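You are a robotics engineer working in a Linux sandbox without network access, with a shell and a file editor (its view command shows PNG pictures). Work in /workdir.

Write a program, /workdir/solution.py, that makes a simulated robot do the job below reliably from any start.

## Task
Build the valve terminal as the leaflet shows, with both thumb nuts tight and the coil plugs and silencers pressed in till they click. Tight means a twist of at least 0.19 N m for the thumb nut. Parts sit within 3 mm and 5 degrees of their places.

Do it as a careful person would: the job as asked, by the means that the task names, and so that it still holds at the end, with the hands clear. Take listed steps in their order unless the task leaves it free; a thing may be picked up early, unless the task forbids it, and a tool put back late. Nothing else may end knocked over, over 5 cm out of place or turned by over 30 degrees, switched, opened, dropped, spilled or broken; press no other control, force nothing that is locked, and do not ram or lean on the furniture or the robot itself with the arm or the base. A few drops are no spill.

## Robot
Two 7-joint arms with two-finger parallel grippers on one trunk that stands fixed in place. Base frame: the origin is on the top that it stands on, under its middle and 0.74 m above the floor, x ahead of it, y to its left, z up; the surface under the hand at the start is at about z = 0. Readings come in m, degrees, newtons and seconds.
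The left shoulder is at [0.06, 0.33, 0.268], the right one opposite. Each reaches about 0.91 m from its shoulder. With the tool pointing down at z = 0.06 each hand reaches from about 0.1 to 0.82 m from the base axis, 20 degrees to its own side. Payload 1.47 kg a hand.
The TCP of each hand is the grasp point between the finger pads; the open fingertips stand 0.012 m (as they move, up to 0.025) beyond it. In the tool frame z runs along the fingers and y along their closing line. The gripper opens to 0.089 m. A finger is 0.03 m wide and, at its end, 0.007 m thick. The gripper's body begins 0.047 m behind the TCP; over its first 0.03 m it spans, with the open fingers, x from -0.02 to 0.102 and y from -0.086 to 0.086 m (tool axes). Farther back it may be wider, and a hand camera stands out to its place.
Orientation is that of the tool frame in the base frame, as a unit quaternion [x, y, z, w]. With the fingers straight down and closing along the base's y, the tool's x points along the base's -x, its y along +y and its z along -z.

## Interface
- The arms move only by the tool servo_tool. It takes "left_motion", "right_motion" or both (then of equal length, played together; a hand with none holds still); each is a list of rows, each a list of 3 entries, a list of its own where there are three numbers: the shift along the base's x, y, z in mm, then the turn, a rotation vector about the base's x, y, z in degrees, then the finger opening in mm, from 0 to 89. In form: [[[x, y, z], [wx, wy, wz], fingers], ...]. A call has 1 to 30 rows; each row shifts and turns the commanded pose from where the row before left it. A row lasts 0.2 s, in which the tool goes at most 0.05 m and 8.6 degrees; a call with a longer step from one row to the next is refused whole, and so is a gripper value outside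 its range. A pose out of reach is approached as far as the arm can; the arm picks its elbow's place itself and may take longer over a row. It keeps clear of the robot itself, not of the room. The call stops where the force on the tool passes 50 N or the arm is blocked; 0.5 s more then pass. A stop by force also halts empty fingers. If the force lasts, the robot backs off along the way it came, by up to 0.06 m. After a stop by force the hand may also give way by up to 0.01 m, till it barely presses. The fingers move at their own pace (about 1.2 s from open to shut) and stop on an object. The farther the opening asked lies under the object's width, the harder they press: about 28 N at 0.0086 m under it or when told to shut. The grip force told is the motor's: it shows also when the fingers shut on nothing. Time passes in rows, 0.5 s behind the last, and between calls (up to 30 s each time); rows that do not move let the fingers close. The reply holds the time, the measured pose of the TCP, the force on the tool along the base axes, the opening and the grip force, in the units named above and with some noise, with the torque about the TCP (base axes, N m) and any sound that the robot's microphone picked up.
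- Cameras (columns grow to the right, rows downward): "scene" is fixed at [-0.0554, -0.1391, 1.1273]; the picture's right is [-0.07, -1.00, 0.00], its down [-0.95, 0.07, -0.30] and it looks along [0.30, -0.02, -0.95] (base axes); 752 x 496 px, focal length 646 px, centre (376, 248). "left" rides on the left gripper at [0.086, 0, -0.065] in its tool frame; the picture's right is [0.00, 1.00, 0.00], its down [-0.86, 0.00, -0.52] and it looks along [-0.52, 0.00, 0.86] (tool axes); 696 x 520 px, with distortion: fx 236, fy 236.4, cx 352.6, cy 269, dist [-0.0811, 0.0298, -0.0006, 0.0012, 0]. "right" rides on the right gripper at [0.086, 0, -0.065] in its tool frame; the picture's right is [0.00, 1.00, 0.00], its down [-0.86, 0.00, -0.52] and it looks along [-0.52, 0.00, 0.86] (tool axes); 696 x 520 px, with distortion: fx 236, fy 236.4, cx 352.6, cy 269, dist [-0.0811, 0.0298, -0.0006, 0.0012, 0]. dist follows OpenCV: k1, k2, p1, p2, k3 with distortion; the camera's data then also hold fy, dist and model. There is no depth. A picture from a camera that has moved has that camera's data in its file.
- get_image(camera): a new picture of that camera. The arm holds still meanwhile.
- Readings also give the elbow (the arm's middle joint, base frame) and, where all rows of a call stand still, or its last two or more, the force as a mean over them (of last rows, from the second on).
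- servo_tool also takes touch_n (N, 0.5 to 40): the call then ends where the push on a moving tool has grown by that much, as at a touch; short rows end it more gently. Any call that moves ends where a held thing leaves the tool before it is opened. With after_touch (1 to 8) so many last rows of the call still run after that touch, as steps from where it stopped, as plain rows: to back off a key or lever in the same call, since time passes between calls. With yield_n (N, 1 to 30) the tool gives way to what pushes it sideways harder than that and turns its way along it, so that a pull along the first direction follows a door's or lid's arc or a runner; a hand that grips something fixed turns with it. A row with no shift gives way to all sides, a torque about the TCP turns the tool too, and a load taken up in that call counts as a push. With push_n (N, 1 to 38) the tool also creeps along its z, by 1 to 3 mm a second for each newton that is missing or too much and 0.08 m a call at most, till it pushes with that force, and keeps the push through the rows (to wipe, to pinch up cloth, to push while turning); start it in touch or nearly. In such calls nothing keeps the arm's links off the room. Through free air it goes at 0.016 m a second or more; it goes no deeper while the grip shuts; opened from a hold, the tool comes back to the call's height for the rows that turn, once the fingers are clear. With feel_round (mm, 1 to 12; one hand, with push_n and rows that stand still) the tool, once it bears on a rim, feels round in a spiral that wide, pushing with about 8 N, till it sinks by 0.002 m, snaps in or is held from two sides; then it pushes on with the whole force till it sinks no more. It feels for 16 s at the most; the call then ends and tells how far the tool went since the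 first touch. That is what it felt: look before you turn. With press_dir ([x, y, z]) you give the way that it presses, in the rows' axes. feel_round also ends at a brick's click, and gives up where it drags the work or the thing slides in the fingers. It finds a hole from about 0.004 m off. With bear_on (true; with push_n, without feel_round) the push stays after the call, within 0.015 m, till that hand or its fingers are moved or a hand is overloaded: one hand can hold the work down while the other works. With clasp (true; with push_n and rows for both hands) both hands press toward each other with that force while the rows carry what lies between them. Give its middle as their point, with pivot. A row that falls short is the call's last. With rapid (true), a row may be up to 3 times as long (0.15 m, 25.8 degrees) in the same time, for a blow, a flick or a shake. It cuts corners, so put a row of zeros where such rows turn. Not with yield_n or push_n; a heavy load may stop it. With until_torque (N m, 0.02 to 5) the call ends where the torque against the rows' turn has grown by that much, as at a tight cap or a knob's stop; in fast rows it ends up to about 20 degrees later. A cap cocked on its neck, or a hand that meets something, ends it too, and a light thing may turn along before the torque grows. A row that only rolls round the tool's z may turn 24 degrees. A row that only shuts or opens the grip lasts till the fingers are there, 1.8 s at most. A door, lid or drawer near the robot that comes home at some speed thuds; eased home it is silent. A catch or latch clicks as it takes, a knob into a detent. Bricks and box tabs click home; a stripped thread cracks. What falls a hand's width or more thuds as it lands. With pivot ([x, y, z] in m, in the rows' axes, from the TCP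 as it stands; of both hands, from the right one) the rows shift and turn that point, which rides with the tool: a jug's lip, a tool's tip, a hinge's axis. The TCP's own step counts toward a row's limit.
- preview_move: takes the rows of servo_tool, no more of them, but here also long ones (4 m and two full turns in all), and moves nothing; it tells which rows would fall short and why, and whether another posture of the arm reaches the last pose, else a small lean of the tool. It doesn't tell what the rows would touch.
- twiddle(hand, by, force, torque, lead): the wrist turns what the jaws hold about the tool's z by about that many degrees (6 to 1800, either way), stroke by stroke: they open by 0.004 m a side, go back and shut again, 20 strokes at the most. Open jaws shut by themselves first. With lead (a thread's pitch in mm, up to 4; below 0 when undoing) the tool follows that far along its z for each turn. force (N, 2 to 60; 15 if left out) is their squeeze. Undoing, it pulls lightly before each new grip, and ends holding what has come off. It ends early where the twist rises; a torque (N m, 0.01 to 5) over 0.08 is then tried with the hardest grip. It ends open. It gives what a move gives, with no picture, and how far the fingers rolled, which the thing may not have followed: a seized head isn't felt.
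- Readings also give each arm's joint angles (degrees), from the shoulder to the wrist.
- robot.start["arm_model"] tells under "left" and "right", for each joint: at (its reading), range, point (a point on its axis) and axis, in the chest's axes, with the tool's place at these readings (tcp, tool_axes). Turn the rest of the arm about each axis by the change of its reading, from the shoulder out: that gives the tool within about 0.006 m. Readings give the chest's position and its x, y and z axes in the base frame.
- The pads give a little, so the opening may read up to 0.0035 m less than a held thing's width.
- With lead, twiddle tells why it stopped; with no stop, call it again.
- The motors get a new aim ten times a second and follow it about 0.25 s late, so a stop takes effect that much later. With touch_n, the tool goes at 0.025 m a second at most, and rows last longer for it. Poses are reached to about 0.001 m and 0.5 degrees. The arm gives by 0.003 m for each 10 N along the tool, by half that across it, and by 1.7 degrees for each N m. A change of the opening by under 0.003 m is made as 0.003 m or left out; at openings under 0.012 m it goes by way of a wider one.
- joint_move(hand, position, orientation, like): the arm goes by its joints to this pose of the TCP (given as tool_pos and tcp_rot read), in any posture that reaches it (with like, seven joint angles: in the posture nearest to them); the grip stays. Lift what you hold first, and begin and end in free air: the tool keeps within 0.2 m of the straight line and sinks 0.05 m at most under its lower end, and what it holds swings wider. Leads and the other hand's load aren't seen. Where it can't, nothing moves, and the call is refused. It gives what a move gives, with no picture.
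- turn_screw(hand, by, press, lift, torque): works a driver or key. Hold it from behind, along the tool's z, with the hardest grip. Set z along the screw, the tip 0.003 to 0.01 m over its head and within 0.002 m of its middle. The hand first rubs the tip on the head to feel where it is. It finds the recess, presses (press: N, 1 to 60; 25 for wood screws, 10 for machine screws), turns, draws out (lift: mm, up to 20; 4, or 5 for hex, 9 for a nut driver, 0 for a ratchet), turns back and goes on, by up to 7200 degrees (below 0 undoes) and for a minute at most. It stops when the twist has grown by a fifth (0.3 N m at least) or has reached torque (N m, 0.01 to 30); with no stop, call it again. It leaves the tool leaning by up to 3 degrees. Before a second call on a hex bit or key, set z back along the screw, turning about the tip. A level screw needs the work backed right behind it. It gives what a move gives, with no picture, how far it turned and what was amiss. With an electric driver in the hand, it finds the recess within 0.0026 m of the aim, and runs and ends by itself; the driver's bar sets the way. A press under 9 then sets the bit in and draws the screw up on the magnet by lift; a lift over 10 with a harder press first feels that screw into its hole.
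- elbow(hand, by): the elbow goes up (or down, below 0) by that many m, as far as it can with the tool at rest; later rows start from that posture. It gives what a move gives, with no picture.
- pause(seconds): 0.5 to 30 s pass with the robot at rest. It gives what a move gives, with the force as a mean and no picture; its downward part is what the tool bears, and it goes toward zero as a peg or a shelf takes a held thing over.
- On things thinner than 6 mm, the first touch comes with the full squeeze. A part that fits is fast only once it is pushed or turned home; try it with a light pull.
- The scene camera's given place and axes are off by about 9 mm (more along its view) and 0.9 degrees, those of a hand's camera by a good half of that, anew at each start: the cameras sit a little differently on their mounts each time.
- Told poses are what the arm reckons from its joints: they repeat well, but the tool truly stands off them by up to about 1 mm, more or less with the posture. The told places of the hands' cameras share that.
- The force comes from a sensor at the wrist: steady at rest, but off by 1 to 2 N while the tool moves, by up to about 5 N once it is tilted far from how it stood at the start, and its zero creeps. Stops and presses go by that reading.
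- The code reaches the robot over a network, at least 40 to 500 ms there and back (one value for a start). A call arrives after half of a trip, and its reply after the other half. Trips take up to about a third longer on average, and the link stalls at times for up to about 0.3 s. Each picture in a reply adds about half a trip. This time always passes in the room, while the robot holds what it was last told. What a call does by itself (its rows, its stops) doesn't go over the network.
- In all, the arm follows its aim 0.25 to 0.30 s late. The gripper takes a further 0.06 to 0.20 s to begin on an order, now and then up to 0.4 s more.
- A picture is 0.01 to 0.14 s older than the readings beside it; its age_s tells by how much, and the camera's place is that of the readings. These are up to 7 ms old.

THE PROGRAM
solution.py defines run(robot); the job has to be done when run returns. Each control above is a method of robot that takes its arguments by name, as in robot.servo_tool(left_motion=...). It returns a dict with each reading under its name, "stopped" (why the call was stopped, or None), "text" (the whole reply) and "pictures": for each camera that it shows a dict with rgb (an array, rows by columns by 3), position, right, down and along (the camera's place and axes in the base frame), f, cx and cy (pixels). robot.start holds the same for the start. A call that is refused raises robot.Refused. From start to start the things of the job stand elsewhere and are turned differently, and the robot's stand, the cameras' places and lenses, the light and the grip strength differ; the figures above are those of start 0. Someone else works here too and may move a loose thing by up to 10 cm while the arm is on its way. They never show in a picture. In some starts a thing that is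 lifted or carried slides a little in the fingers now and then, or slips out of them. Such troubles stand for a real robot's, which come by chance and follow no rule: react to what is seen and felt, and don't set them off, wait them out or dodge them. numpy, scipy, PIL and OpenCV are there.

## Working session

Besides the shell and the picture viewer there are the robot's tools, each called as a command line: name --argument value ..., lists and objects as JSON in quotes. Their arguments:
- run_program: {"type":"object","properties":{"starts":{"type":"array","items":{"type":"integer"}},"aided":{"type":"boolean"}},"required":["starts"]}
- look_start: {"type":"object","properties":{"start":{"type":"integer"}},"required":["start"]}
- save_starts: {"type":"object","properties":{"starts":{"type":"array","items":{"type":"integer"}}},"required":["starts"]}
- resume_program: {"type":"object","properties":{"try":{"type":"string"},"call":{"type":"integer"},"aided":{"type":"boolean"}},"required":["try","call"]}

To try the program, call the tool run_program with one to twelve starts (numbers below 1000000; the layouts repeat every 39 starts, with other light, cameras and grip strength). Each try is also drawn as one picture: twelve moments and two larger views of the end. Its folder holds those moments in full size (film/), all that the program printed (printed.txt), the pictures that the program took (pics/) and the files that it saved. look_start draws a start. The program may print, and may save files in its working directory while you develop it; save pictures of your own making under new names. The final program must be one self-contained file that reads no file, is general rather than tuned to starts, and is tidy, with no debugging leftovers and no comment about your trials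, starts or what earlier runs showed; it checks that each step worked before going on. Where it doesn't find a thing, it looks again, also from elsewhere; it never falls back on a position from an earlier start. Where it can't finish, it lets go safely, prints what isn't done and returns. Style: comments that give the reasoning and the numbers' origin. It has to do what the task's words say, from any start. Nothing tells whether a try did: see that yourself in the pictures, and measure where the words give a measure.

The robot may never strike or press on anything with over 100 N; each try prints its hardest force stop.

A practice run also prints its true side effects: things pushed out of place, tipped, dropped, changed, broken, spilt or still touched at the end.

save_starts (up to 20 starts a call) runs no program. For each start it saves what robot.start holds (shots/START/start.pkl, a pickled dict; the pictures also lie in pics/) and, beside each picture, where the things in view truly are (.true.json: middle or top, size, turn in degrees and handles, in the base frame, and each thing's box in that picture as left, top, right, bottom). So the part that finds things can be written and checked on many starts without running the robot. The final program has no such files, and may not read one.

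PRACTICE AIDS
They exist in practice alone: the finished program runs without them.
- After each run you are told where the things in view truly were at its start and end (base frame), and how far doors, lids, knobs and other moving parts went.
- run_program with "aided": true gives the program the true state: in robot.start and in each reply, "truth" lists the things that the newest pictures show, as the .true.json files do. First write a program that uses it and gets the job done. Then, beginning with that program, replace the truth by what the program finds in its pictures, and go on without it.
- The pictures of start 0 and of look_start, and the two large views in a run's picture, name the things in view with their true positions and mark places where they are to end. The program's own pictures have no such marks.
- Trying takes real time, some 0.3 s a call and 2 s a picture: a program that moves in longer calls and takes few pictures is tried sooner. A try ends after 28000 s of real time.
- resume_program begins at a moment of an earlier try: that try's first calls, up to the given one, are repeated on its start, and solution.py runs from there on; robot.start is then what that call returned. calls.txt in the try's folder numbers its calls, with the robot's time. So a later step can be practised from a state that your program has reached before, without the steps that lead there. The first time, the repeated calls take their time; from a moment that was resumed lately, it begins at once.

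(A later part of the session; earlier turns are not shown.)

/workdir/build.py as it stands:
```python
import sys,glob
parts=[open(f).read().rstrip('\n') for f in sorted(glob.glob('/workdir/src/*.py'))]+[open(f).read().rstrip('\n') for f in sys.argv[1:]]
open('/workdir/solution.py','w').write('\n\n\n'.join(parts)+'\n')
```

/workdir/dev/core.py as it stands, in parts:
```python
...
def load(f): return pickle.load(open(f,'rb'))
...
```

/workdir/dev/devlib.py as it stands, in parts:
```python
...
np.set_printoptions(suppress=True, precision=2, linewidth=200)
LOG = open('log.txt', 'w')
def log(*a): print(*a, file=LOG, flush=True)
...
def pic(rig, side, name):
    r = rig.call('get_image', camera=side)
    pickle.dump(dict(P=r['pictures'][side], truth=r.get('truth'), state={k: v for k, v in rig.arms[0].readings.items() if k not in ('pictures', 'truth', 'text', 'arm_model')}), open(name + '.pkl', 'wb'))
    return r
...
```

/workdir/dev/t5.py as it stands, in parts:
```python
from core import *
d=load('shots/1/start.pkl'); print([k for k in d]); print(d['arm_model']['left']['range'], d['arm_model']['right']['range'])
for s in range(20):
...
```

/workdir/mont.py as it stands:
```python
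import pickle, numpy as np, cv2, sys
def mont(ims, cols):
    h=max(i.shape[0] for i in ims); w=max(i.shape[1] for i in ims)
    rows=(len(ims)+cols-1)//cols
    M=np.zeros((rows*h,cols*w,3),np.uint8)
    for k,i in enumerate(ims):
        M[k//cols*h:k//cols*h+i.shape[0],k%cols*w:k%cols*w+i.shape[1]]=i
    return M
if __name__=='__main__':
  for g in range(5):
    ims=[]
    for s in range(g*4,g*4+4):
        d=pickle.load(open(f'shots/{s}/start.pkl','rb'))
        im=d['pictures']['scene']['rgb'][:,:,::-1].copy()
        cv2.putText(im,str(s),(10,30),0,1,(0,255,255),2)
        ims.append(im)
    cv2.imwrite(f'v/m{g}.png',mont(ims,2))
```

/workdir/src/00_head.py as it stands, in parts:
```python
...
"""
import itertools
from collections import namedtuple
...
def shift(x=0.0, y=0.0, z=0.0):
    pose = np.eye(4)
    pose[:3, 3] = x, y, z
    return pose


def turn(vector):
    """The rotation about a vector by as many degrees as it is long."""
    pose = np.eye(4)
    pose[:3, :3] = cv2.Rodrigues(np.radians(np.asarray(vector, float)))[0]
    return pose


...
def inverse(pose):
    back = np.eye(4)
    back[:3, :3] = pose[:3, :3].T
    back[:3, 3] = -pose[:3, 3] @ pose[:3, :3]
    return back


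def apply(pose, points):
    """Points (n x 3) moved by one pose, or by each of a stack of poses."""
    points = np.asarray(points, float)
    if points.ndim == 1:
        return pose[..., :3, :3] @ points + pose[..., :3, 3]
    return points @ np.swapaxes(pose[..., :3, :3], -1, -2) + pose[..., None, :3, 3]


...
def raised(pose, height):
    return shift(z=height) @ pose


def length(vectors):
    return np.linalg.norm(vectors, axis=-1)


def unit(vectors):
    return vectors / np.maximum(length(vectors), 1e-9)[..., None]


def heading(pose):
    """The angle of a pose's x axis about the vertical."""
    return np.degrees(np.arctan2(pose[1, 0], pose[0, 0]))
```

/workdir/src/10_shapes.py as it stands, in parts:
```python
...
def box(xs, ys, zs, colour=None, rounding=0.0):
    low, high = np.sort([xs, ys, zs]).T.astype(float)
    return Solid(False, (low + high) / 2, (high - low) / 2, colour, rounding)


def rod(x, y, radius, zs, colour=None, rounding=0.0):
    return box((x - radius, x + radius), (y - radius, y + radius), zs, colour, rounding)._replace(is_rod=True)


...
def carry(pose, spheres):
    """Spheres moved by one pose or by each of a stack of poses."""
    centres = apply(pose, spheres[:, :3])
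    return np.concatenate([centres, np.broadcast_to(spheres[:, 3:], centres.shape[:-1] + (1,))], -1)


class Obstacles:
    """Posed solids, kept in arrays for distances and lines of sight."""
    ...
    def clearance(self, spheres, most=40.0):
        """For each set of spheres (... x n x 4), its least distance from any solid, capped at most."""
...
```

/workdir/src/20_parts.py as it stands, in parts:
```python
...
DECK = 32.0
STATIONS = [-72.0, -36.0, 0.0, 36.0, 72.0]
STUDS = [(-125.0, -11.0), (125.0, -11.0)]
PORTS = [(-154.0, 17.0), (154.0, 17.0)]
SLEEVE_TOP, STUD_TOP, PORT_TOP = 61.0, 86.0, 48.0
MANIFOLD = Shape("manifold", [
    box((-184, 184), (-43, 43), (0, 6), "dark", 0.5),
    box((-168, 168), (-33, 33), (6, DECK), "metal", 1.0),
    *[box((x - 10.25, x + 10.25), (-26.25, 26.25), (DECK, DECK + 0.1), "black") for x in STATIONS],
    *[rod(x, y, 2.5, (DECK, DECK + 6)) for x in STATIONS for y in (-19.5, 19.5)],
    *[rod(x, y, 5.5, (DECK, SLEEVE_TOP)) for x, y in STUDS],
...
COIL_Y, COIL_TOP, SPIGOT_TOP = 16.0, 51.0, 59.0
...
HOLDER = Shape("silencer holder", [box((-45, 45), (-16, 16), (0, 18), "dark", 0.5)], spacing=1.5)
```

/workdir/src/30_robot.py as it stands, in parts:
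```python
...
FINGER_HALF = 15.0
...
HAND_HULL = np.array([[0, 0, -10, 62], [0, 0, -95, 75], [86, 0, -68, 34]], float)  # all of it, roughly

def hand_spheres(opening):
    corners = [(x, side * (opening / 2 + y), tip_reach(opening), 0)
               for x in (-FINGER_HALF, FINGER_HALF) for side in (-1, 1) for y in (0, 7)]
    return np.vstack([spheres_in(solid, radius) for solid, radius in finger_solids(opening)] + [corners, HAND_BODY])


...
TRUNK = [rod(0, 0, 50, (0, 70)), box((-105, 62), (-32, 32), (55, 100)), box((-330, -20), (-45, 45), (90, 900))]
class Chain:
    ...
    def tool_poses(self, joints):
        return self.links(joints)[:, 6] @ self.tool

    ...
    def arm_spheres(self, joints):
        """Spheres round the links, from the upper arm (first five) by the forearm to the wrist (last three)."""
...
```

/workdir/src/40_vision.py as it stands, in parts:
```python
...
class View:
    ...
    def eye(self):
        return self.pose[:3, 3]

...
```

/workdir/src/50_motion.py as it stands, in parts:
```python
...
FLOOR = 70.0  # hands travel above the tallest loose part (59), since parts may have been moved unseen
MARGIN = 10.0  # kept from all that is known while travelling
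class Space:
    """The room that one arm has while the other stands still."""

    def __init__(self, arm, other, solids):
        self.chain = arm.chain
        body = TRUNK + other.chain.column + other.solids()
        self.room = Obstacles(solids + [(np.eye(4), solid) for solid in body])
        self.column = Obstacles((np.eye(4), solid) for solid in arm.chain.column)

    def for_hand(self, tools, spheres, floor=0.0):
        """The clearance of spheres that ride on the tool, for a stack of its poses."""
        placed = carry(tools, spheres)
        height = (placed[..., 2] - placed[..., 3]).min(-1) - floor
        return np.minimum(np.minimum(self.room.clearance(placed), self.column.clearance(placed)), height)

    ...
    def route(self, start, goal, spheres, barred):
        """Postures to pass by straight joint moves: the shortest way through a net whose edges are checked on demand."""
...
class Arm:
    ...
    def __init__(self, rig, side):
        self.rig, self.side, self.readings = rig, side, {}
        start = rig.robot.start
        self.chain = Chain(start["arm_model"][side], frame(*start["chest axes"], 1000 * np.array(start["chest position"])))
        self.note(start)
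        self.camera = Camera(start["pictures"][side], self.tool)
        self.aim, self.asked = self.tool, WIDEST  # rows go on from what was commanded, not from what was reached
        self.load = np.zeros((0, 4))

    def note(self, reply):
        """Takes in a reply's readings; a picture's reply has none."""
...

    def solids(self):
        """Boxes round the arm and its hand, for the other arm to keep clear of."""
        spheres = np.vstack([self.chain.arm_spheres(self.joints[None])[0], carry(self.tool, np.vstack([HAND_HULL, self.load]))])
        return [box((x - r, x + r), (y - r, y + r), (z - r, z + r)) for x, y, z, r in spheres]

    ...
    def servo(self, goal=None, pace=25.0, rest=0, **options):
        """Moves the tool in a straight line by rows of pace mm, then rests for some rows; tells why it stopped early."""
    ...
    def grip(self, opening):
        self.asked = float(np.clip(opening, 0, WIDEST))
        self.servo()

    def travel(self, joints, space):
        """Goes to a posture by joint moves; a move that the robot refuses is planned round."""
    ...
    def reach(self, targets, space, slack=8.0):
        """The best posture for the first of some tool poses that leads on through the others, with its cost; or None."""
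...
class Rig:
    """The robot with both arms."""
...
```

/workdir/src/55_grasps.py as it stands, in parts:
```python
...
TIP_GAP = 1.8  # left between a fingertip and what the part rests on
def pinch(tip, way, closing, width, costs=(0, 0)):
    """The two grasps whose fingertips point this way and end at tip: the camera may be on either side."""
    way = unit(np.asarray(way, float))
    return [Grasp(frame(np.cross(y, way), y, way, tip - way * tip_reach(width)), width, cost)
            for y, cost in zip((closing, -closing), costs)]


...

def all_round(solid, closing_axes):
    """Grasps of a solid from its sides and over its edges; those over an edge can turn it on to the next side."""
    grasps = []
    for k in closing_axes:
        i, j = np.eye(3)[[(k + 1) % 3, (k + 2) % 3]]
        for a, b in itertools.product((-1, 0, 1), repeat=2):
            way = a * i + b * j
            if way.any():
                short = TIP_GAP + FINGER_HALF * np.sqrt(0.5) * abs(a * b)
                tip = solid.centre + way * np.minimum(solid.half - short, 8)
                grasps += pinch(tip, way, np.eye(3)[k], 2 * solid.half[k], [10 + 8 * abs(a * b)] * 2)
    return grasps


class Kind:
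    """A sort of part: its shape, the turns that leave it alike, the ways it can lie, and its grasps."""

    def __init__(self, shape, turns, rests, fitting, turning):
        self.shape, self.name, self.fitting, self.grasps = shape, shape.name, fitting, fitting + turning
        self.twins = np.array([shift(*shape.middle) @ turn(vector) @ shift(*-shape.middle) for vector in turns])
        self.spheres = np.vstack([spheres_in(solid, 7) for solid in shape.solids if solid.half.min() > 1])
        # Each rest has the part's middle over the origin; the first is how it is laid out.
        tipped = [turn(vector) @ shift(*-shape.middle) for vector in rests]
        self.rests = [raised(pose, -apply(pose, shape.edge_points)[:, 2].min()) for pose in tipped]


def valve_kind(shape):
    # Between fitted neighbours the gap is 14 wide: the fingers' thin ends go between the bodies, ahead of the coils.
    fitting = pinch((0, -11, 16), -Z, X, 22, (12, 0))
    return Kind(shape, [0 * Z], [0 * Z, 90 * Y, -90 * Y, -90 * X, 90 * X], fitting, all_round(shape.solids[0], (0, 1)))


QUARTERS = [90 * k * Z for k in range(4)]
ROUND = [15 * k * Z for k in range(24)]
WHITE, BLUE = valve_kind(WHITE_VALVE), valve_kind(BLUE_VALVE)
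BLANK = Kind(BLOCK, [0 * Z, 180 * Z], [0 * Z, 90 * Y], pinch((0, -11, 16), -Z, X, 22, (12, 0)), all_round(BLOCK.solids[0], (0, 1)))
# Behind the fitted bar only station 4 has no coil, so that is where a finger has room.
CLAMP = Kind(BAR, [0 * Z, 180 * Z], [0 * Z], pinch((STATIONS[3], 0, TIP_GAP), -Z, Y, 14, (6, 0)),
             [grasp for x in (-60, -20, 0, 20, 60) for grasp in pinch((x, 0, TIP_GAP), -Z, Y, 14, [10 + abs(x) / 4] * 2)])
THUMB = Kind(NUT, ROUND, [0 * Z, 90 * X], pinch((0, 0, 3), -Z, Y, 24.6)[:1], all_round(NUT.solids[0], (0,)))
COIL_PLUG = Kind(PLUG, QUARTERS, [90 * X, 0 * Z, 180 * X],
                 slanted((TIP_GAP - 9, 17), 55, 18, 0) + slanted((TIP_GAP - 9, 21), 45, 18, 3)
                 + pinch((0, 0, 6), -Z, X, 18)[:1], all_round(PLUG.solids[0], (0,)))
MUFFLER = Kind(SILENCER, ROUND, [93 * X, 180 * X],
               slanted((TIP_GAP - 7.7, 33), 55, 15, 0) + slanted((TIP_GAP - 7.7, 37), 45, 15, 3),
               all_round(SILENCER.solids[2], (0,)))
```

```bash
cd /workdir; cat > src/60_plans.py <<'E'
# ---------------------------------------------------------------- planning a part's way

# How an arm gets at a part: the part's pose as the grasp takes it, the opening of the fingers,
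# the height from which they come straight down, and the arm's posture up there.
Access = namedtuple("Access", "pose opening height joints cost")
Move = namedtuple("Move", "arm grasp pick place")


class Thing:
    def __init__(self, kind, pose):
        self.kind, self.pose, self.fitted = kind, pose, False

    @property
    def middle(self):
        return apply(self.pose, self.kind.shape.middle)


class Bench:
    """What is known to stand on the table, and the ways to move a part among it."""

    def __init__(self, rig):
        self.rig, self.things = rig, []
        self.manifold = None
        self.fixtures = []  # posed solids besides the manifold: leaflet, wall, holder

    def solids(self, without=None):
        shapes = [(thing.pose, thing.kind.shape) for thing in self.things if thing is not without]
        shapes += [(self.manifold, MANIFOLD)] if self.manifold is not None else []
        return self.fixtures + [(pose, solid) for pose, shape in shapes for solid in shape.solids]

    def space(self, arm, without=None, parked=False):
        other = self.rig.other(arm)
        return Space(arm, other, other.parking if parked else other.joints, self.solids(without))

    @staticmethod
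    def access(arm, space, kind, grasp, poses, gaps, tries=3):
        """The cheapest way for an arm to bring a grasp straight down on a part in one of these poses; or None.

        The gaps are what the fingers may stand open on each side of the part, the wider ones preferred.
        """
        tools, options = poses @ grasp.tool, []
        shut = hand_spheres(grasp.width)
        rows = np.flatnonzero(space.for_hand(tools, shut) > 0.4)
        for gap in gaps:
            if len(rows):
                way = np.array([raised(tools[rows], height) for height in (0, 6, 14, 25, 40, 60)])
                room = space.for_hand(way, hand_spheres(grasp.width + 2 * gap), -np.inf).min(0)
                options += [(2 * (gaps[0] - gap) + 2 * max(0, 7 - r), row, gap) for row, r in zip(rows, room) if r > 0.4]
                rows = rows[room < 4]
        # Worth trying first are the poses that lean the hand towards its shoulder and keep its roll joint free.
        outward = unit((tools[:, :3, 3] - arm.chain.shoulder) * (1, 1, 0))
        awkward = -10 * (outward * tools[:, :3, 2]).sum(1) + 20 * np.maximum(0, -(outward * tools[:, :3, 0]).sum(1) - 0.75)
        best = None
        for cost, row, gap in sorted(options, key=lambda option: option[0] + awkward[option[1]])[:tries]:
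            spheres = np.vstack([hand_spheres(grasp.width + 2 * gap), carry(inverse(grasp.tool), kind.spheres)])
            heights = np.arange(30, 200, 5)
            free = space.for_hand(np.array([raised(tools[row], h) for h in heights]), spheres, FLOOR - MARGIN) > MARGIN + 2
            height = heights[free.argmax()]
            found = free.any() and arm.reach([raised(tools[row], part * height) for part in (1, 0.5, 0)], space)
            if found and (best is None or cost + found[1] < best.cost):
                best = Access(poses[row], grasp.width + 2 * gap, height, found[0], cost + found[1])
        return best

    def direct_move(self, thing, pose, goal, barred=()):
        """The cheapest single grasp that takes a part from this pose to its goal; or None."""
        kind, moves = thing.kind, []
        for arm in self.rig.arms:
            space = self.space(arm, thing, parked=True)
            for grasp in kind.fitting:
                if (arm.side, id(grasp)) not in barred:
                    pick = self.access(arm, space, kind, grasp, pose @ kind.twins, PICK_GAPS)
                    place = pick and self.access(arm, space, kind, grasp, goal @ kind.twins, RELEASE_GAPS)
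                    if place:
                        moves.append(Move(arm, grasp, pick, place))
        return min(moves, key=lambda move: move.grasp.cost + move.pick.cost + move.place.cost, default=None)


PICK_GAPS, RELEASE_GAPS = (10, 6, 3.5), (3, 2)
E
python - <<'E'
p='src/50_motion.py'; s=open(p).read()
s=s.replace('''    def __init__(self, arm, other, solids):
        self.chain = arm.chain
        body = TRUNK + other.chain.column + other.solids()''','''    def __init__(self, arm, other, others_joints, solids):
        self.chain = arm.chain
        body = TRUNK + other.chain.column + other.solids(others_joints)''')
s=s.replace('''    def solids(self):
        """Boxes round the arm and its hand, for the other arm to keep clear of."""
        spheres = np.vstack([self.chain.arm_spheres(self.joints[None])[0], carry(self.tool, np.vstack([HAND_HULL, self.load]))])
        return [box((x - r, x + r), (y - r, y + r), (z - r, z + r)) for x, y, z, r in spheres]''','''    def solids(self, joints):
        """Rods round the arm and its hand in a posture, for the other arm to keep clear of."""
        spheres = np.vstack([self.chain.arm_spheres(joints[None])[0], carry(self.chain.tool_poses(joints[None])[0], HAND_HULL)])
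        return [rod(x, y, r, (z - r, z + r)) for x, y, z, r in spheres]''')
s=s.replace('''        self.load = np.zeros((0, 4))
''','''        self.load = np.zeros((0, 4))
        self.parking = np.array([-80.0, -15, 0, 120, 0, 75, 0])  # swung out to its own side
''')
open(p,'w').write(s)
p='src/30_robot.py'; s=open(p).read()
s=s.replace("def hand_spheres(opening):\n","@functools.lru_cache\ndef hand_spheres(opening):\n")
open(p,'w').write(s)
p='src/00_head.py'; s=open(p).read()
s=s.replace("import itertools","import functools\nimport itertools")
open(p,'w').write(s)
E
cat >> dev/devlib.py <<'E'
def truth_things(truth, whites):
    out = []; fixtures = []
    for t in truth:
        c = 1000 * np.array(t['centre']); n = t['name']; yaw = t['yaw']
        if n == 'solenoid valve':
            k = WHITE if any(length(c[:2] - w) < 15 for w in whites) else BLUE
        else: k = {'blanking block': BLANK, 'clamp bar': CLAMP, 'thumb nut': THUMB, 'coil plug': COIL_PLUG, 'silencer': MUFFLER}.get(n)
        if k is None:
            P = shift(c[0], c[1], 0) @ turn(yaw * Z)
            if n == 'leaflet': fixtures += [(P @ turn(a * Z) @ shift(0, -97, 0) @ turn(-20 * X), box((-210, 210), (0, 60), (0, 282))) for a in (0, 180)]
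            if n == 'silencer holder': fixtures += [(P, HOLDER.solids[0])]
            continue
        out.append(Thing(k, shift(c[0], c[1], 0) @ turn((yaw + (90 if k in (COIL_PLUG, MUFFLER) else 0)) * Z) @ k.rests[0]))
    return out, fixtures
def places(M):
    P = [(k, shift(STATIONS[s], 0, DECK)) for k, s in ((WHITE, 0), (BLUE, 1), (WHITE, 2), (BLUE, 4), (BLANK, 3))]
    P += [(CLAMP, shift(0, STUDS[0][1], DECK + 30))] + [(THUMB, shift(x, y, DECK + 40)) for x, y in STUDS]
    P += [(COIL_PLUG, shift(STATIONS[s], COIL_Y, DECK + COIL_TOP + 0.5)) for s in (0, 1, 2, 4)] + [(MUFFLER, shift(x, y, PORT_TOP - 12)) for x, y in PORTS]
    return [(k, M @ p) for k, p in P]
E
cat > dev/t6.py <<'E'
from core import *
exec(open('dev/devlib.py').read().replace("open('log.txt', 'w')","sys.stdout"))
class R: start=load('shots/1/start.pkl')
rig=Rig(R); b=Bench(rig); b.manifold=M=shift(300,70.5,0)@turn([0,0,-90])
b.things,b.fixtures=truth_things(json.load(open('shots/1/pics/000_scene.true.json'))['things'],[(395,200),(256,416)])
for k,g in places(M):
    t0=time.time(); got=None
    for t in b.things:
        if t.kind is k and not t.fitted:
            m=b.direct_move(t,t.pose,g)
            print(k.name,t.middle.round(),m and (m.arm.side,m.grasp.cost,m.pick.opening,m.pick.height,round(m.pick.cost),m.pick.joints.round(),m.place.opening,m.place.height,round(m.place.cost),m.place.joints.round()))
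            if got is None or m: got=t
    got.fitted=True; got.pose=g; print(round(time.time()-t0,2))
E
python dev/t6.py
```

```text
white valve [395. 200.  30.] ('right', 0, 42, np.int64(75), 2, array([  59.,   36.,   -0.,   85.,    0.,   59., -108.]), 28, np.int64(45), 1, array([  64.,   18.,   -0.,  113.,    0.,   49., -116.]))
white valve [256. 416.  30.] ('left', 0, 42, np.int64(75), 14, array([  81.,   28., -118.,  150., -147.,  -49.,   64.]), 28, np.int64(45), 12, array([ 112.,   24.,  -87.,  133., -147.,  -50.,    3.]))
0.63
blue valve [178. 279.  30.] None
blue valve [273. 329.  30.] ('right', 0, 42, np.int64(75), 4, array([  68.,   51.,    8.,   60.,   -7.,   70., -132.]), 28, np.int64(50), 11, array([  62.,   12.,   -0.,  121.,    0.,   48., -118.]))
0.4
white valve [395. 200.  30.] ('right', 0, 42, np.int64(75), 2, array([  59.,   36.,   -0.,   85.,    0.,   59., -108.]), 28, np.int64(50), 11, array([  60.,    7.,   -0.,  128.,    0.,   46., -120.]))
0.61
blue valve [178. 279.  30.] None
0.01
blanking block [308. 513.  15.] ('left', 0, 42, np.int64(75), 12, array([  29.,   22.,  -80.,  131., -151.,  -49., -112.]), 28, np.int64(50), 11, array([  52.,   -9.,   -0.,  146.,    0.,   43., -128.]))
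0.42
clamp bar [207. -31.   5.] ('left', 0, 34, np.int64(75), 3, array([ 70.,   2.,   0., 137.,   0.,  41., -29.]), 20, np.int64(40), 13, array([ 52., -10.,   0., 145.,   0.,  45., -38.]))
0.76
thumb nut [ 238. -292.    8.] ('right', 0, 44.6, np.int64(75), 19, array([ 121.,   30., -127.,  158., -146.,  -47., -116.]), 30.6, np.int64(30), 3, array([ 66.,  25.,   0., 100.,  -0.,  55., -24.]))
thumb nut [111. 130.   8.] ('right', 0, 44.6, np.int64(75), 5, array([ 84.,   9.,   0., 128.,  -0.,  43., 105.]), 30.6, np.int64(30), 3, array([ 66.,  25.,   0., 100.,  -0.,  55., -24.]))
1.06
thumb nut [ 238. -292.    8.] ('left', 0, 44.6, np.int64(75), 6, array([ 62.,  43.,  17.,  77., -13.,  61.,  13.]), 30.6, np.int64(30), 2, array([ 59.,   4.,   0., 130.,   0.,  46., -31.]))
0.5
coil plug [ 444. -185.    9.] ('right', 0, 30, np.int64(75), 22, array([ 110.,  -13., -114.,  145.,   64.,   49., -141.]), 24, np.int64(30), 4, array([ 72.,  13.,   2., 121., -50.,  47., -71.]))
coil plug [ 497. -207.    9.] None
coil plug [ 289. -236.    9.] ('left', 0, 38, np.int64(75), 2, array([  51.,   34.,    1.,  104.,   70.,   59., -129.]), 24, np.int64(30), 5, array([ 55.,   2.,  -2., 131., -21.,  77., -27.]))
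coil plug [ 131. -168.    9.] None
1.04
coil plug [ 444. -185.    9.] ('right', 0, 30, np.int64(75), 22, array([ 110.,  -13., -114.,  145.,   64.,   49., -141.]), 24, np.int64(30), 4, array([ 70.,   7.,   2., 129., -51.,  45., -70.]))
coil plug [ 497. -207.    9.] None
coil plug [ 131. -168.    9.] None
0.46
coil plug [ 497. -207.    9.] None
coil plug [ 131. -168.    9.] None
0.03
coil plug [ 131. -168.    9.] None
0.02
silencer [377.  78.   9.] None
silencer [ 374. -308.    9.] None
0.45
silencer [ 374. -308.    9.] ('right', 0, 35, np.int64(75), 48, array([ 50., -63., -88., 160., 150., -12., 127.]), 21, np.int64(40), 12, array([  40.,   -4.,  -32.,  155., -111.,  -32., -129.]))
0.47
```

```bash
cd /workdir; python - <<'E'
p='src/55_grasps.py'; s=open(p).read()
old=s[s.index("def all_round"):s.index("class Kind")]
new='''def all_round(solid, closing_axes):
    """Grasps of a solid from sixteen sides; those aimed at an edge can turn it from one face on to the next."""
    grasps = []
    for k, angle in itertools.product(closing_axes, np.radians(np.arange(16) * 22.5)):
        i, j = np.eye(3)[[(k + 1) % 3, (k + 2) % 3]]
        way, across = np.cos(angle) * i + np.sin(angle) * j, np.cos(angle) * j - np.sin(angle) * i
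        # The fingertips' corners stay short of the faces that they point at.
        deepest = np.minimum(solid.half - TIP_GAP - FINGER_HALF * np.abs(across), 8)
        tip = solid.centre + np.sign(way) * (np.abs(way) > 0.5) * deepest
        grasps += pinch(tip, way, np.eye(3)[k], 2 * solid.half[k], [10 + 8 * abs(np.sin(2 * angle)) + solid.half[k] / 4] * 2)
    return grasps


'''
s=s.replace(old,new)
s=s.replace('''shape.edge_points)[:, 2].min()) for pose in tipped]
''','''shape.edge_points)[:, 2].min()) for pose in tipped]

    def can_hold(self, grasp, rest):
        """Whether the hand keeps off the table with this grasp on a part that lies so."""
        placed = carry(rest @ self.twins @ grasp.tool, hand_spheres(grasp.width))
        return (placed[..., 2] - placed[..., 3]).min(-1).max() > 0.4

    @functools.cached_property
    def turns_needed(self):
        """For each rest, how often a part has to be put down on another side before it can be fitted."""
        holds = np.array([[self.can_hold(grasp, rest) for grasp in self.grasps] for rest in self.rests])
        needed = np.where(holds[:, :len(self.fitting)].any(1), 0, 9)
        for _ in self.rests:
            needed = np.minimum(needed, np.where(holds @ holds.T, needed + 1, 9).min(1))
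        return needed
''')
s=s.replace('''    fitting = pinch((0, -11, 16), -Z, X, 22, (12, 0))
    return Kind(shape, [0 * Z], [0 * Z, 90 * Y, -90 * Y, -90 * X, 90 * X], fitting, all_round(shape.solids[0], (0, 1)))''','''    fitting = pinch((0, -11, 16), -Z, X, 22, (12, 0))
    return Kind(shape, [0 * Z], [0 * Z, 90 * Y, -90 * Y, -90 * X, 90 * X, 143 * X], fitting, all_round(shape.solids[0], (0, 1)))''')
open(p,'w').write(s)

p='src/60_plans.py'; s=open(p).read()
old=s[s.index("    def direct_move"):s.index("PICK_GAPS, RELEASE_GAPS = ")]
new='''    def plan(self, thing, goal, staging=True):
        """The next move for a part: straight to its goal if one grasp does that, else to a place from where one does."""
        kind = thing.kind
        spaces = {arm: self.space(arm, thing, parked=True) for arm in self.rig.arms}

        @functools.cache
        def fitting(arm, index):
            return self.access(arm, spaces[arm], kind, kind.fitting[index], goal @ kind.twins, RELEASE_GAPS)

        def direct(pose):
            moves = []
            for arm, (index, grasp) in itertools.product(spaces, enumerate(kind.fitting)):
                pick = self.access(arm, spaces[arm], kind, grasp, pose @ kind.twins, PICK_GAPS)
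                if pick and fitting(arm, index):
                    moves.append(Move(arm, grasp, pick, fitting(arm, index), True))
            return min(moves, key=move_cost, default=None)

        best = direct(thing.pose)
        if not staging or (best and move_cost(best) < AWKWARD):
            return best
        picks = [(arm, grasp, self.access(arm, spaces[arm], kind, grasp, thing.pose @ kind.twins, PICK_GAPS, tries=2))
                 for arm in spaces for grasp in kind.grasps]
        picks = sorted((pick for pick in picks if pick[2]), key=lambda pick: pick[1].cost + pick[2].cost)
        options = [(kind.turns_needed[r], order, rest) for order, (_, grasp, _) in enumerate(picks)
                   for r, rest in enumerate(kind.rests) if kind.can_hold(grasp, rest)]
        spots, fallback = self.free_spots(thing), None
        for turns, order, rest in sorted(options, key=lambda option: option[:2])[:6]:
            arm, grasp, pick = picks[order]
            for spot, yaw in itertools.product(spots, (0, 180, 45, 225, 90, 270, 135, 315)):
                pose = shift(*spot) @ turn((heading(self.manifold) + yaw) * Z) @ rest
                place = self.access(arm, spaces[arm], kind, grasp, pose @ kind.twins, PICK_GAPS, tries=2)
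                if place and place.cost < AWKWARD / 2:
                    move, onward = Move(arm, grasp, pick, place, False), turns or direct(pose)
                    if turns or (onward and move_cost(onward) < AWKWARD):
                        return best if best and move_cost(best) < move_cost(move) + AWKWARD / 2 else move
                    fallback = fallback or (onward and move)
        return best or fallback

    def free_spots(self, thing, count=5):
        """Open places on the table to put a part down, at an easy reach and not far from where it is."""
        grid = apply(self.manifold, np.array(list(itertools.product(range(-440, 441, 20), range(-260, 121, 20), [0]))))
        radius = length(thing.kind.shape.bounds.half[:2])
        body = [(np.eye(4), solid) for arm in self.rig.arms for solid in TRUNK + arm.chain.column]
        probes = np.column_stack([grid + 10 * Z, np.full(len(grid), radius)])[:, None]
        room = Obstacles(self.solids(thing) + body).clearance(probes, 90)
        reaches = np.array([length((grid - arm.chain.shoulder)[:, :2]) for arm in self.rig.arms])
        cost = 0.1 * length(grid - thing.middle) - room + 0.4 * np.maximum(0, np.abs(reaches - 480) - 110).sum(0)
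        cost[(room < 15) | (length(grid - thing.middle) < 30)] = np.inf
        spots = []
        while len(spots) < count and np.isfinite(cost.min()):
            spots.append(grid[cost.argmin()])
            cost[length(grid - spots[-1]) < 90] = np.inf
        return spots


def move_cost(move):
    return move.grasp.cost + move.pick.cost + move.place.cost


AWKWARD = 50.0  # a move that costs more is cramped enough to prefer putting the part down on the way
'''
s=s.replace(old,new).replace('"arm grasp pick place")','"arm grasp pick place fits")')
open(p,'w').write(s)
E
cat > dev/t6.py <<'E'
from core import *
exec(open('dev/devlib.py').read().replace("open('log.txt', 'w')","sys.stdout"))
class R: start=load('shots/1/start.pkl')
rig=Rig(R); b=Bench(rig); b.manifold=M=shift(300,70.5,0)@turn([0,0,-90])
b.things,b.fixtures=truth_things(json.load(open('shots/1/pics/000_scene.true.json'))['things'],[(395,200),(256,416)])
for k in (WHITE,BLANK,CLAMP,THUMB,COIL_PLUG,MUFFLER): print(k.name,k.turns_needed)
for k,g in places(M):
    t=[t for t in b.things if t.kind is k and not t.fitted][0]
    for i in range(3):
            t0=time.time(); m=b.plan(t,g)
            print(k.name,t.middle.round(),m and (m.fits,m.arm.side,round(m.grasp.cost),m.pick.opening,int(m.pick.height),round(m.pick.cost),m.pick.joints.round(),m.place.opening,int(m.place.height),round(m.place.cost),m.place.joints.round()),round(time.time()-t0,2))
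            if not m or m.fits: break
            t.pose=m.place.pose
    t.fitted=True; t.pose=g
E
python dev/t6.py
```

```text
white valve [0 9 9 1 1 2]
blanking block [0 9]
clamp bar [0]
thumb nut [0 9]
coil plug [0 0 1]
silencer [0 1]
white valve [395. 200.  30.] (True, 'right', 0, 42, 75, 2, array([  59.,   36.,   -0.,   85.,    0.,   59., -108.]), 28, 45, 1, array([  64.,   18.,   -0.,  113.,    0.,   49., -116.])) 0.54
blue valve [178. 279.  30.] (False, 'right', 18, np.float64(42.0), 75, 7, array([73., 36., -3., 89., 29., 58., 75.]), np.float64(42.0), 75, 15, array([   8.,   34.,   52.,  115.,  -60.,   33., -127.])) 1.0
blue valve [400. 170.  30.] (True, 'left', 0, 42, 75, 1, array([  27.,   -8.,   -0.,  146.,    0.,   42., -108.]), 28, 50, 17, array([  44.,  -20.,   -0.,  156.,   -0.,   44., -136.])) 0.49
white valve [256. 416.  30.] (True, 'left', 0, 42, 75, 14, array([  81.,   28., -118.,  150., -147.,  -49.,   64.]), 28, 50, 12, array([  49.,  -14.,   -0.,  151.,   -0.,   44., -131.])) 0.27
blue valve [273. 329.  30.] (True, 'right', 0, 42, 75, 4, array([  68.,   51.,    8.,   60.,   -7.,   70., -132.]), 28, 45, 1, array([  55.,   -3.,   -0.,  141.,   -0.,   43., -125.])) 0.27
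blanking block [308. 513.  15.] (True, 'left', 0, 42, 75, 12, array([  29.,   22.,  -80.,  131., -151.,  -49., -112.]), 28, 50, 11, array([  52.,   -9.,   -0.,  146.,    0.,   43., -128.])) 0.4
clamp bar [207. -31.   5.] (True, 'left', 0, 34, 75, 3, array([ 70.,   2.,   0., 137.,   0.,  41., -29.]), 20, 40, 13, array([ 52., -10.,   0., 145.,   0.,  45., -38.])) 0.68
thumb nut [ 238. -292.    8.] (True, 'right', 0, 44.6, 75, 19, array([ 121.,   30., -127.,  158., -146.,  -47., -116.]), 30.6, 30, 3, array([ 66.,  25.,   0., 100.,  -0.,  55., -24.])) 0.57
thumb nut [111. 130.   8.] (True, 'right', 0, 44.6, 75, 5, array([ 84.,   9.,   0., 128.,  -0.,  43., 105.]), 30.6, 30, 2, array([ 50., -13.,   0., 148.,   0.,  45., -40.])) 0.47
coil plug [ 444. -185.    9.] (True, 'right', 0, 30, 75, 22, array([ 110.,  -13., -114.,  145.,   64.,   49., -141.]), 24, 30, 4, array([ 72.,  13.,   2., 121., -50.,  47., -71.])) 0.44
coil plug [ 497. -207.    9.] (False, 'right', 12, np.float64(38.0), 75, 6, array([ 15.,   7.,   0., 131.,  -0.,  42., 130.]), np.float64(38.0), 75, 5, array([ 32.,   3.,   0., 137.,   0.,  41., -13.])) 1.05
coil plug [ 420. -110.    9.] (True, 'left', 0, 38, 75, 6, array([ 68.,  46.,   3.,  81., -50.,  87., 135.]), 24, 30, 5, array([ 54.,   7.,   2., 124., -19.,  79., -25.])) 0.41
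coil plug [ 289. -236.    9.] (True, 'left', 0, 38, 75, 2, array([  51.,   34.,    1.,  104.,   70.,   59., -129.]), 24, 30, 5, array([ 58.,  12.,   0., 117., -18.,  82., -24.])) 0.44
coil plug [ 131. -168.    9.] (False, 'left', 12, np.float64(38.0), 75, 3, array([ 82.,  15.,  -0., 120.,   0.,  45.,   9.]), np.float64(38.0), 75, 5, array([ 76.,  -3.,   0., 143.,   0.,  40., 121.])) 1.28
coil plug [160. -50.   9.] (True, 'left', 3, 38, 75, 5, array([  53.,   -3.,    1.,  150.,   68.,   49., -135.]), 24, 30, 9, array([ 75.,  -8.,  -4., 150., -69.,  47., -55.])) 0.3
silencer [377.  78.   9.] (False, 'left', 18, np.float64(35.0), 75, 3, array([  24.,    3.,    0.,  137.,   33.,   50., -124.]), np.float64(35.0), 75, 9, array([ 73.,  22., -26., 112.,  -8.,  68., 141.])) 2.75
silencer [400.  50.   9.] (True, 'left', 0, 35, 75, 16, array([ 82.,  51., -36.,  84.,  -9.,  98., 139.]), 21, 40, 9, array([  70.,  -15.,  -89.,  151., -145.,  -37., -123.])) 1.08
silencer [ 374. -308.    9.] (False, 'left', 12, np.float64(35.0), 75, 3, array([ 66.,  66.,   0.,  35.,  -3.,  80., -76.]), np.float64(35.0), 75, 2, array([ 52.,  27.,   0., 102.,  -4.,  51., -80.])) 4.43
silencer [ 420. -110.    9.] (True, 'left', 0, 35, 75, 6, array([ 70.,  48.,   3.,  79., -51.,  90., 135.]), 21, 40, 2, array([ 74.,  24.,   0., 106., -32.,  72., -45.])) 1.19
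```

```bash
cd /workdir; python - <<'E'
p='src/55_grasps.py'; s=open(p).read()
s=s.replace('''"""Grasps of a solid from sixteen sides; those aimed at an edge can turn it from one face on to the next."""''','''"""Grasps of a solid from twelve sides; the slanting ones can turn it from one face on to the next."""''')
s=s.replace("np.radians(np.arange(16) * 22.5)","np.radians(np.arange(0, 360, 30))").replace("(np.abs(way) > 0.5)","(np.abs(way) > 0.1)")
open(p,'w').write(s)
E
python dev/t6.py | head -6
cat > dev/mech1.py <<'E'
M = shift(300, 70.5, 0) @ turn([0, 0, -90])
def park(b, arm):
    if np.abs(arm.joints - arm.parking).max() > 12: arm.travel(arm.parking, b.space(arm))
def pickup(b, t, m, name):
    rig = b.rig; a = m.arm
    park(b, rig.other(a)); a.grip(m.pick.opening); a.travel(m.pick.joints, b.space(a)); r = pic(rig, a.side, name + '_hover')
    now = [u for u in truth_things(r['truth'], [])[0] if u.kind.name[-5:] == t.kind.name[-5:]]
    d = min(length(u.middle - t.middle) for u in now) if now else None
    log('hover miss', d)
    T = m.pick.pose @ m.grasp.tool
    a.servo(raised(T, 20)); a.servo(T, pace=5, touch_n=8, rest=1); pic(rig, a.side, name + '_low'); a.grip(0); pic(rig, a.side, name + '_shut')
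    a.servo(raised(T, m.pick.height), pace=15); a.servo(rest=2); pic(rig, a.side, name + '_held')
    a.load = carry(inverse(m.grasp.tool), t.kind.spheres)
    return a.opening > m.grasp.width - 4
def release(b, t, m, name):
    a = m.arm; a.grip(m.place.opening); a.load = np.zeros((0, 4)); a.servo(raised(a.aim, m.place.height + 10)); r = pic(b.rig, a.side, name + '_after')
    t.pose = m.place.pose
    log('TRUTH', [(u['name'], u['centre'], u['yaw'], u['tilt'], u['foot_top_z']) for u in r['truth'] if length(1000 * np.array(u['centre']) - t.middle) < 20])
def run(robot):
    rig = Rig(robot); b = Bench(rig); b.manifold = M
    b.things, b.fixtures = truth_things(robot.start['truth'], [(395, 200), (256, 416)])
    for n, (k, g) in enumerate(places(M)[:5]):
        t = [t for t in b.things if t.kind is k and not t.fitted][0]
        for i in range(3):
            m = b.plan(t, g); a = m.arm; name = f'p{n}_{i}'; log('PART', k.name, a.side, m.fits)
            if not pickup(b, t, m, name):
                log('LOST'); b.things.remove(t); a.load = np.zeros((0, 4)); break
            T = m.place.pose @ m.grasp.tool
            a.travel(m.place.joints, b.space(a, t)); pic(rig, a.side, name + '_over')
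            a.servo(raised(T, 12), rest=1); pic(rig, a.side, name + '_near')
            offs = [(0, 0), (1.5, 0), (-1.5, 0), (0, 1.5), (0, -1.5), (3, 0), (-3, 0), (0, 3), (0, -3)] if n in (0, 2) and m.fits else []
            for dx, dy in offs:
                T2 = shift(dx, dy, 0) @ T
                a.servo(raised(T2, 12), rest=1); a.servo(raised(T2, -4), pace=2, touch_n=6); a.servo(rest=2)
                log('OFF', dx, dy, 'left', (a.tool - T)[:3, 3], a.force, a.torque)
                pic(rig, a.side, f'{name}_{dx}_{dy}'); a.servo(raised(T2, 12))
            a.servo(raised(T, 12), rest=1); a.servo(raised(T, -4), pace=2, touch_n=6); a.servo(rest=2)
            log('OFF final', (a.tool - T)[:3, 3], a.force)
            if a.tool[2, 3] - T[2, 3] > 1.5:
                a.servo(rest=3, push_n=10, feel_round=4); log('felt', (a.tool - T)[:3, 3])
            pic(rig, a.side, name + '_seated'); release(b, t, m, name)
            if m.fits: t.fitted = True; break
E
python build.py dev/devlib.py dev/mech1.py
```

```text
white valve [0 1 1 1 1 2]
blanking block [0 1]
clamp bar [0]
thumb nut [0 1]
coil plug [0 0 1]
silencer [0 1]
```

run_program --starts '[1]' --aided true

```text
start 1: the program crashed; ended at 79 s after 73 calls; force stops 1, the hardest at 63 N; side effects: none; picture: runs/010_start1/film.png
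truly, at the start (base frame, m): solenoid valve middle [0.395, 0.2, 0.03], turned -103.0 degrees; solenoid valve middle [0.178, 0.279, 0.03], turned 70.0 degrees; solenoid valve middle [0.256, 0.416, 0.03], turned 37.0 degrees; solenoid valve middle [0.273, 0.329, 0.03], turned -62.0 degrees; blanking block middle [0.308, 0.513, 0.015], turned 49.0 degrees; clamp bar middle [0.207, -0.031, 0.005], turned 81.0 degrees; thumb nut middle [0.238, -0.292, 0.009], turned 82.0 degrees; thumb nut middle [0.111, 0.13, 0.009], turned 84.0 degrees; silencer middle [0.377, 0.078, 0.008], turned 55.0 degrees; silencer middle [0.374, -0.308, 0.008], turned -142.0 degrees; coil plug middle [0.444, -0.185, 0.009], turned -97.0 degrees; coil plug middle [0.497, -0.207, 0.009], turned 65.0 degrees; coil plug middle [0.289, -0.236, 0.009], turned 48.0 degrees; coil plug middle [0.131, -0.168, 0.009], turned -73.0 degrees; leaflet middle [0.561, 0.102, 0.133], turned -84.0 degrees; silencer holder middle [0.395, -0.22, 0.009], turned -90.0 degrees
truly, at the end (base frame, m): solenoid valve middle [0.299, 0.183, 0.043], turned -89.0 degrees; solenoid valve middle [0.178, 0.279, 0.03], turned 70.0 degrees; solenoid valve middle [0.256, 0.416, 0.03], turned 37.0 degrees; solenoid valve middle [0.273, 0.329, 0.03], turned -62.0 degrees; blanking block middle [0.308, 0.513, 0.015], turned 49.0 degrees; clamp bar middle [0.207, -0.031, 0.005], turned 81.0 degrees; thumb nut middle [0.238, -0.292, 0.009], turned 82.0 degrees; thumb nut middle [0.111, 0.13, 0.009], turned 84.0 degrees; silencer middle [0.377, 0.078, 0.008], turned 55.0 degrees; silencer middle [0.374, -0.308, 0.008], turned -142.0 degrees; coil plug middle [0.444, -0.185, 0.009], turned -97.0 degrees; coil plug middle [0.497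, -0.207, 0.009], turned 65.0 degrees; coil plug middle [0.289, -0.236, 0.009], turned 48.0 degrees; coil plug middle [0.131, -0.168, 0.009], turned -73.0 degrees; leaflet middle [0.561, 0.102, 0.133], turned -84.0 degrees; silencer holder middle [0.395, -0.22, 0.009], turned -90.0 degrees
Traceback (most recent call last):
  File "solution.py", line 1050, in run
    if not pickup(b, t, m, name):
           ~~~~~~^^^^^^^^^^^^^^^
  File "solution.py", line 1030, in pickup
    park(b, rig.other(a)); a.grip(m.pick.opening); a.travel(m.pick.joints, b.space(a)); r = pic(rig, a.side, name + '_hover')
                                                   ~~~~~~~~^^^^^^^^^^^^^^^^^^^^^^^^^^^
  File "solution.py", line 702, in travel
    raise Setback("the arm was stopped on its way")
<run_path>.Setback: the arm was stopped on its way
```

```bash
cd /workdir; grep -vE "^  #" runs/010_start1/log.txt | cut -c1-200; grep -E "left the|REFUSED|reach|sound" runs/010_start1/log.txt | cut -c1-300
```

```text
PART white valve right True
['stopped', 'text', 'taken', 'truth', 'pictures']
hover miss 0.0
OFF 0 0 left [-0.3   0.2  -1.16] [ 0.  -0.2  0.3] [0.01 0.03 0.  ]
OFF 1.5 0 left [1.   0.   4.04] [-0.5 -0.4  0. ] [-0.03  0.04  0.  ]
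OFF -1.5 0 left [-0.4   0.2  -1.46] [ 1.3 -1.4  3.7] [-0.03  0.06  0.01]
OFF 0 1.5 left [0.9  1.1  5.04] [ 0.  -1.4 -0.4] [-0.03 -0.06 -0.03]
OFF 0 -1.5 left [ 0.    0.   -1.56] [-1.  -1.7  3.8] [-0.11  0.01  0.01]
OFF 3 0 left [2.8  1.2  5.44] [ 0.2 -0.1  0.2] [ 0.01 -0.05  0.01]
OFF -3 0 left [-2.4  -0.3   5.54] [-0.2  0.1  0.2] [ 0.04 -0.02  0.01]
OFF 0 3 left [-0.1   2.6   5.64] [-0.2 -0.6  0.3] [0.03 0.04 0.01]
OFF 0 -3 left [-0.2  -3.3   5.54] [-0.3  0.   0.6] [ 0.04 -0.04  0.02]
OFF final [ 0.4  -0.3  -1.26] [-0.4 -1.   3.1]
TRUTH [('solenoid valve', [0.3, 0.142, 0.06], -90.0, 0, [0.03, 0.089])]
PART blue valve right False
   REFUSED joint_move it found no way there; nothing moved
   REFUSED joint_move it found no way there; nothing moved
```

```bash
cd /workdir; tail -12 runs/010_start1/log.txt | cut -c1-330
```

```text
  #65 69s servo r  [289.4 142.2  71.9] F [-0.4 -1.   3.1] T [-0.05  0.07  0.02] w 21.9 q [  60   22    4  115   -3   42 -114]    
OFF final [ 0.4  -0.3  -1.26] [-0.4 -1.   3.1]
  #66 69s get_i r  [289.4 142.2  71.9] F [-0.4 -1.   3.1] T [-0.05  0.07  0.02] w 21.9 q [  60   22    4  115   -3   42 -114]   {'taken': ''} 
  #67 70s servo r  [289.3 141.   69.3] F [0.2 0.  0.3] T [0.   0.05 0.01] w 28.5 q [  60   22    4  116   -3   42 -114]    
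  #68 71s servo r  [289.3 141.4 124.5] F [ 0.  -0.2  0.2] T [0.02 0.   0.  ] w 28.5 q [  59   17    6  113   -2   50 -114]    
  #69 71s get_i r  [289.3 141.4 124.5] F [ 0.  -0.2  0.2] T [0.02 0.   0.  ] w 28.5 q [  59   17    6  113   -2   50 -114]   {'taken': ''} 
TRUTH [('solenoid valve', [0.3, 0.142, 0.06], -90.0, 0, [0.03, 0.089])]
PART blue valve right False
  #70 74s servo r  [288.9 141.5 124.3] F [0.  0.1 0.1] T [-0.02  0.01  0.  ] w 73.5 q [  59   17    6  113   -2   50 -114]    
   REFUSED joint_move it found no way there; nothing moved
  #71 75s joint r  [289.3 141.6 174.8] F [0.1 0.1 0.3] T [-0.01  0.02  0.  ] w 73.5 q [  58   13    6  110   -2   57 -114]    dq 0.5
  #72 79s joint r  [334.7 127.3  70.2] F [-0.2 -0.2 -0.6] T [ 0.   -0.05 -0.02] w 74.1 q [ 52  23  18 123 -75  46  22] stopped (right hand): the force on the tool passed its limit at 63 N (the readings are from after the stop); the commanded pose is now the measured one ['stops so far: 1, the hardest at 63 N', 'stopped (right ha
```

View /workdir/runs/010_start1/film.png

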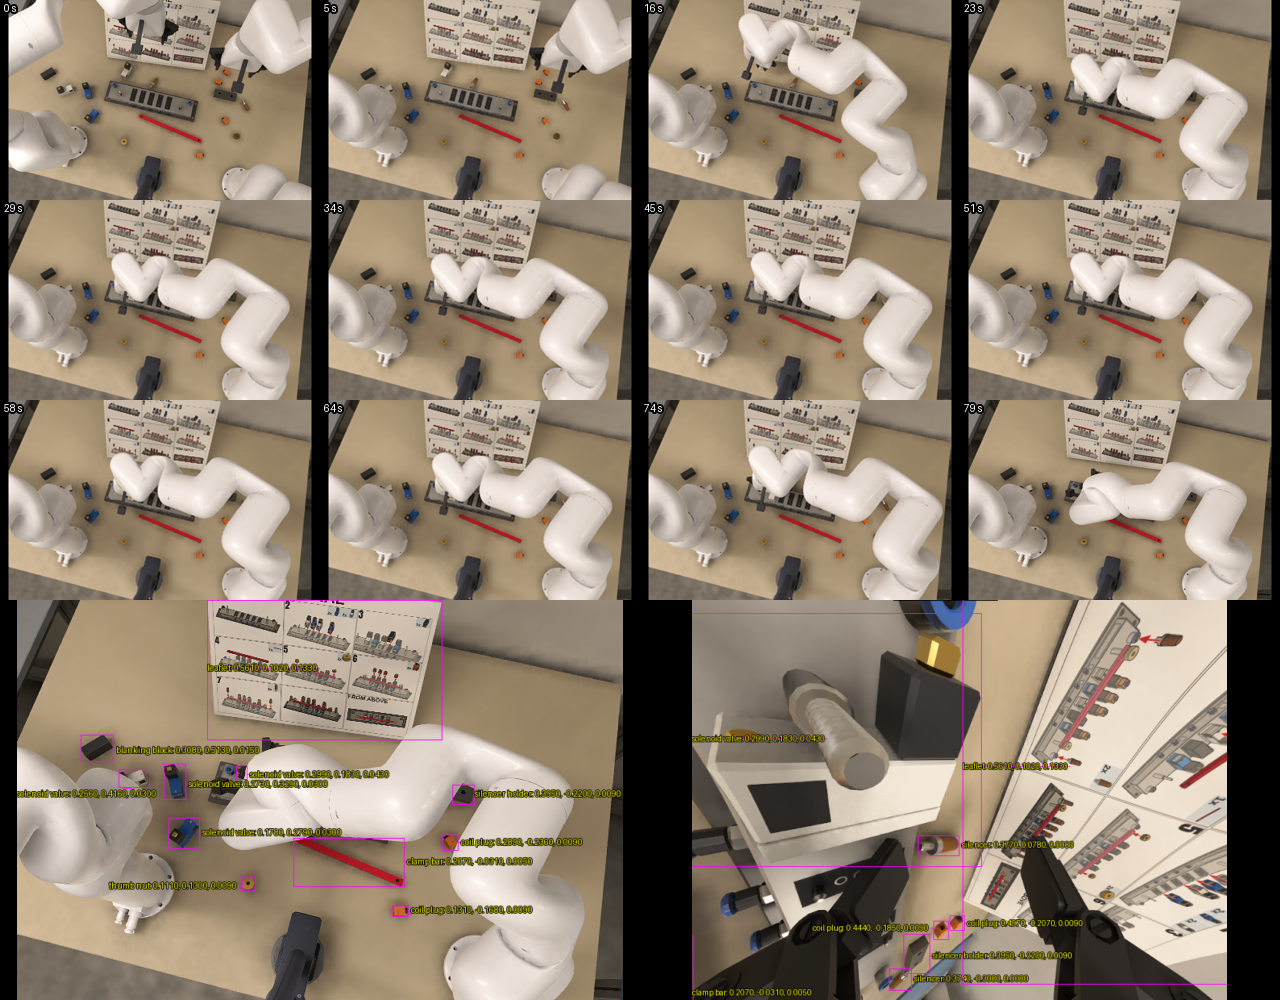

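```bash
cd /workdir; grep -n -B2 -A3 REFUSED runs/010_start1/log.txt | head -12 | cut -c1-200; cat > dev/t8.py <<'E'
from core import *
exec(open('dev/devlib.py').read().replace("open('log.txt', 'w')","sys.stdout"))
class R: start=load('shots/1/start.pkl')
rig=Rig(R); b=Bench(rig); b.manifold=M=shift(300,70.5,0)@turn([0,0,-90])
b.things,b.fixtures=truth_things(json.load(open('shots/1/pics/000_scene.true.json'))['things'],[(395,200),(256,416)])
st=load('runs/010_start1/p0_0_after.pkl')['state']
for a in rig.arms: a.note(st)
P=places(M); b.things[0].pose=P[0][1]; b.things[0].fitted=True
t=b.things[1]; m=b.plan(t,P[1][1]); a=m.arm; print(m.pick.joints,m.pick.opening, a.joints, rig.arms[0].joints)
barred=set()
for i in range(3):
    path=b.space(a).route(a.joints,m.pick.joints,hand_spheres(73.5),barred); print(path.round()); print(a.chain.tool_poses(path)[:,:3,3].round())
    barred.add(tuple(path[0].round()))
q=np.linspace([58,13,6,110,-2,57,-114],m.pick.joints,9); print(np.hstack([q,a.chain.tool_poses(q)[:,:3,3]]).round())
E
python dev/t8.py
```

```text
84-PART blue valve right False
85-  #70 74s servo r  [288.9 141.5 124.3] F [0.  0.1 0.1] T [-0.02  0.01  0.  ] w 73.5 q [  59   17    6  113   -2   50 -114]    
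86:   REFUSED joint_move it found no way there; nothing moved
87-  #71 75s joint r  [289.3 141.6 174.8] F [0.1 0.1 0.3] T [-0.01  0.02  0.  ] w 73.5 q [  58   13    6  110   -2   57 -114]    dq 0.5
88-  #72 79s joint r  [334.7 127.3  70.2] F [-0.2 -0.2 -0.6] T [ 0.   -0.05 -0.02] w 74.1 q [ 52  23  18 123 -75  46  22] stopped (right hand): the force on the tool passed its limit at 63 N (the read
[  49.36   25.71   31.55  123.25 -152.26   30.36  148.14] 74.0 [  59.    17.     5.5  113.3   -2.3   49.6 -114.2] [-77.3 -14.9  -2.4 119.9  -0.7  75.1   0.4]
[[  49.   19.   32.  123. -147.   23.  145.]
 [  49.   26.   32.  123. -152.   30.  148.]]
[[172. 263. 151.]
 [172. 263. 101.]]
[[  59.   13.    6.  110.   -2.   57. -115.]
 [  49.   26.   32.  123. -152.   30.  148.]]
[[289. 141. 174.]
 [172. 263. 101.]]
[[  48.    8.   16.   97. -101.   18.   42.]
 [  49.   26.   32.  123. -152.   30.  148.]]
[[371. 289. 466.]
 [172. 263. 101.]]
[[  58.   13.    6.  110.   -2.   57. -114.  294.  138.  174.]
 [  57.   15.    9.  112.  -21.   54.  -81.  323.  133.  159.]
 [  56.   16.   12.  113.  -40.   50.  -48.  343.  142.  153.]
 [  55.   18.   16.  115.  -58.   47.  -16.  350.  163.  151.]
 [  54.   19.   19.  117.  -77.   44.   17.  341.  192.  149.]
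 [  53.   21.   22.  118.  -96.   40.   50.  316.  222.  143.]
 [  52.   23.   25.  120. -115.   37.   83.  276.  246.  133.]
 [  50.   24.   28.  122. -133.   34.  115.  226.  261.  119.]
 [  49.   26.   32.  123. -152.   30.  148.  172.  263.  101.]]
```

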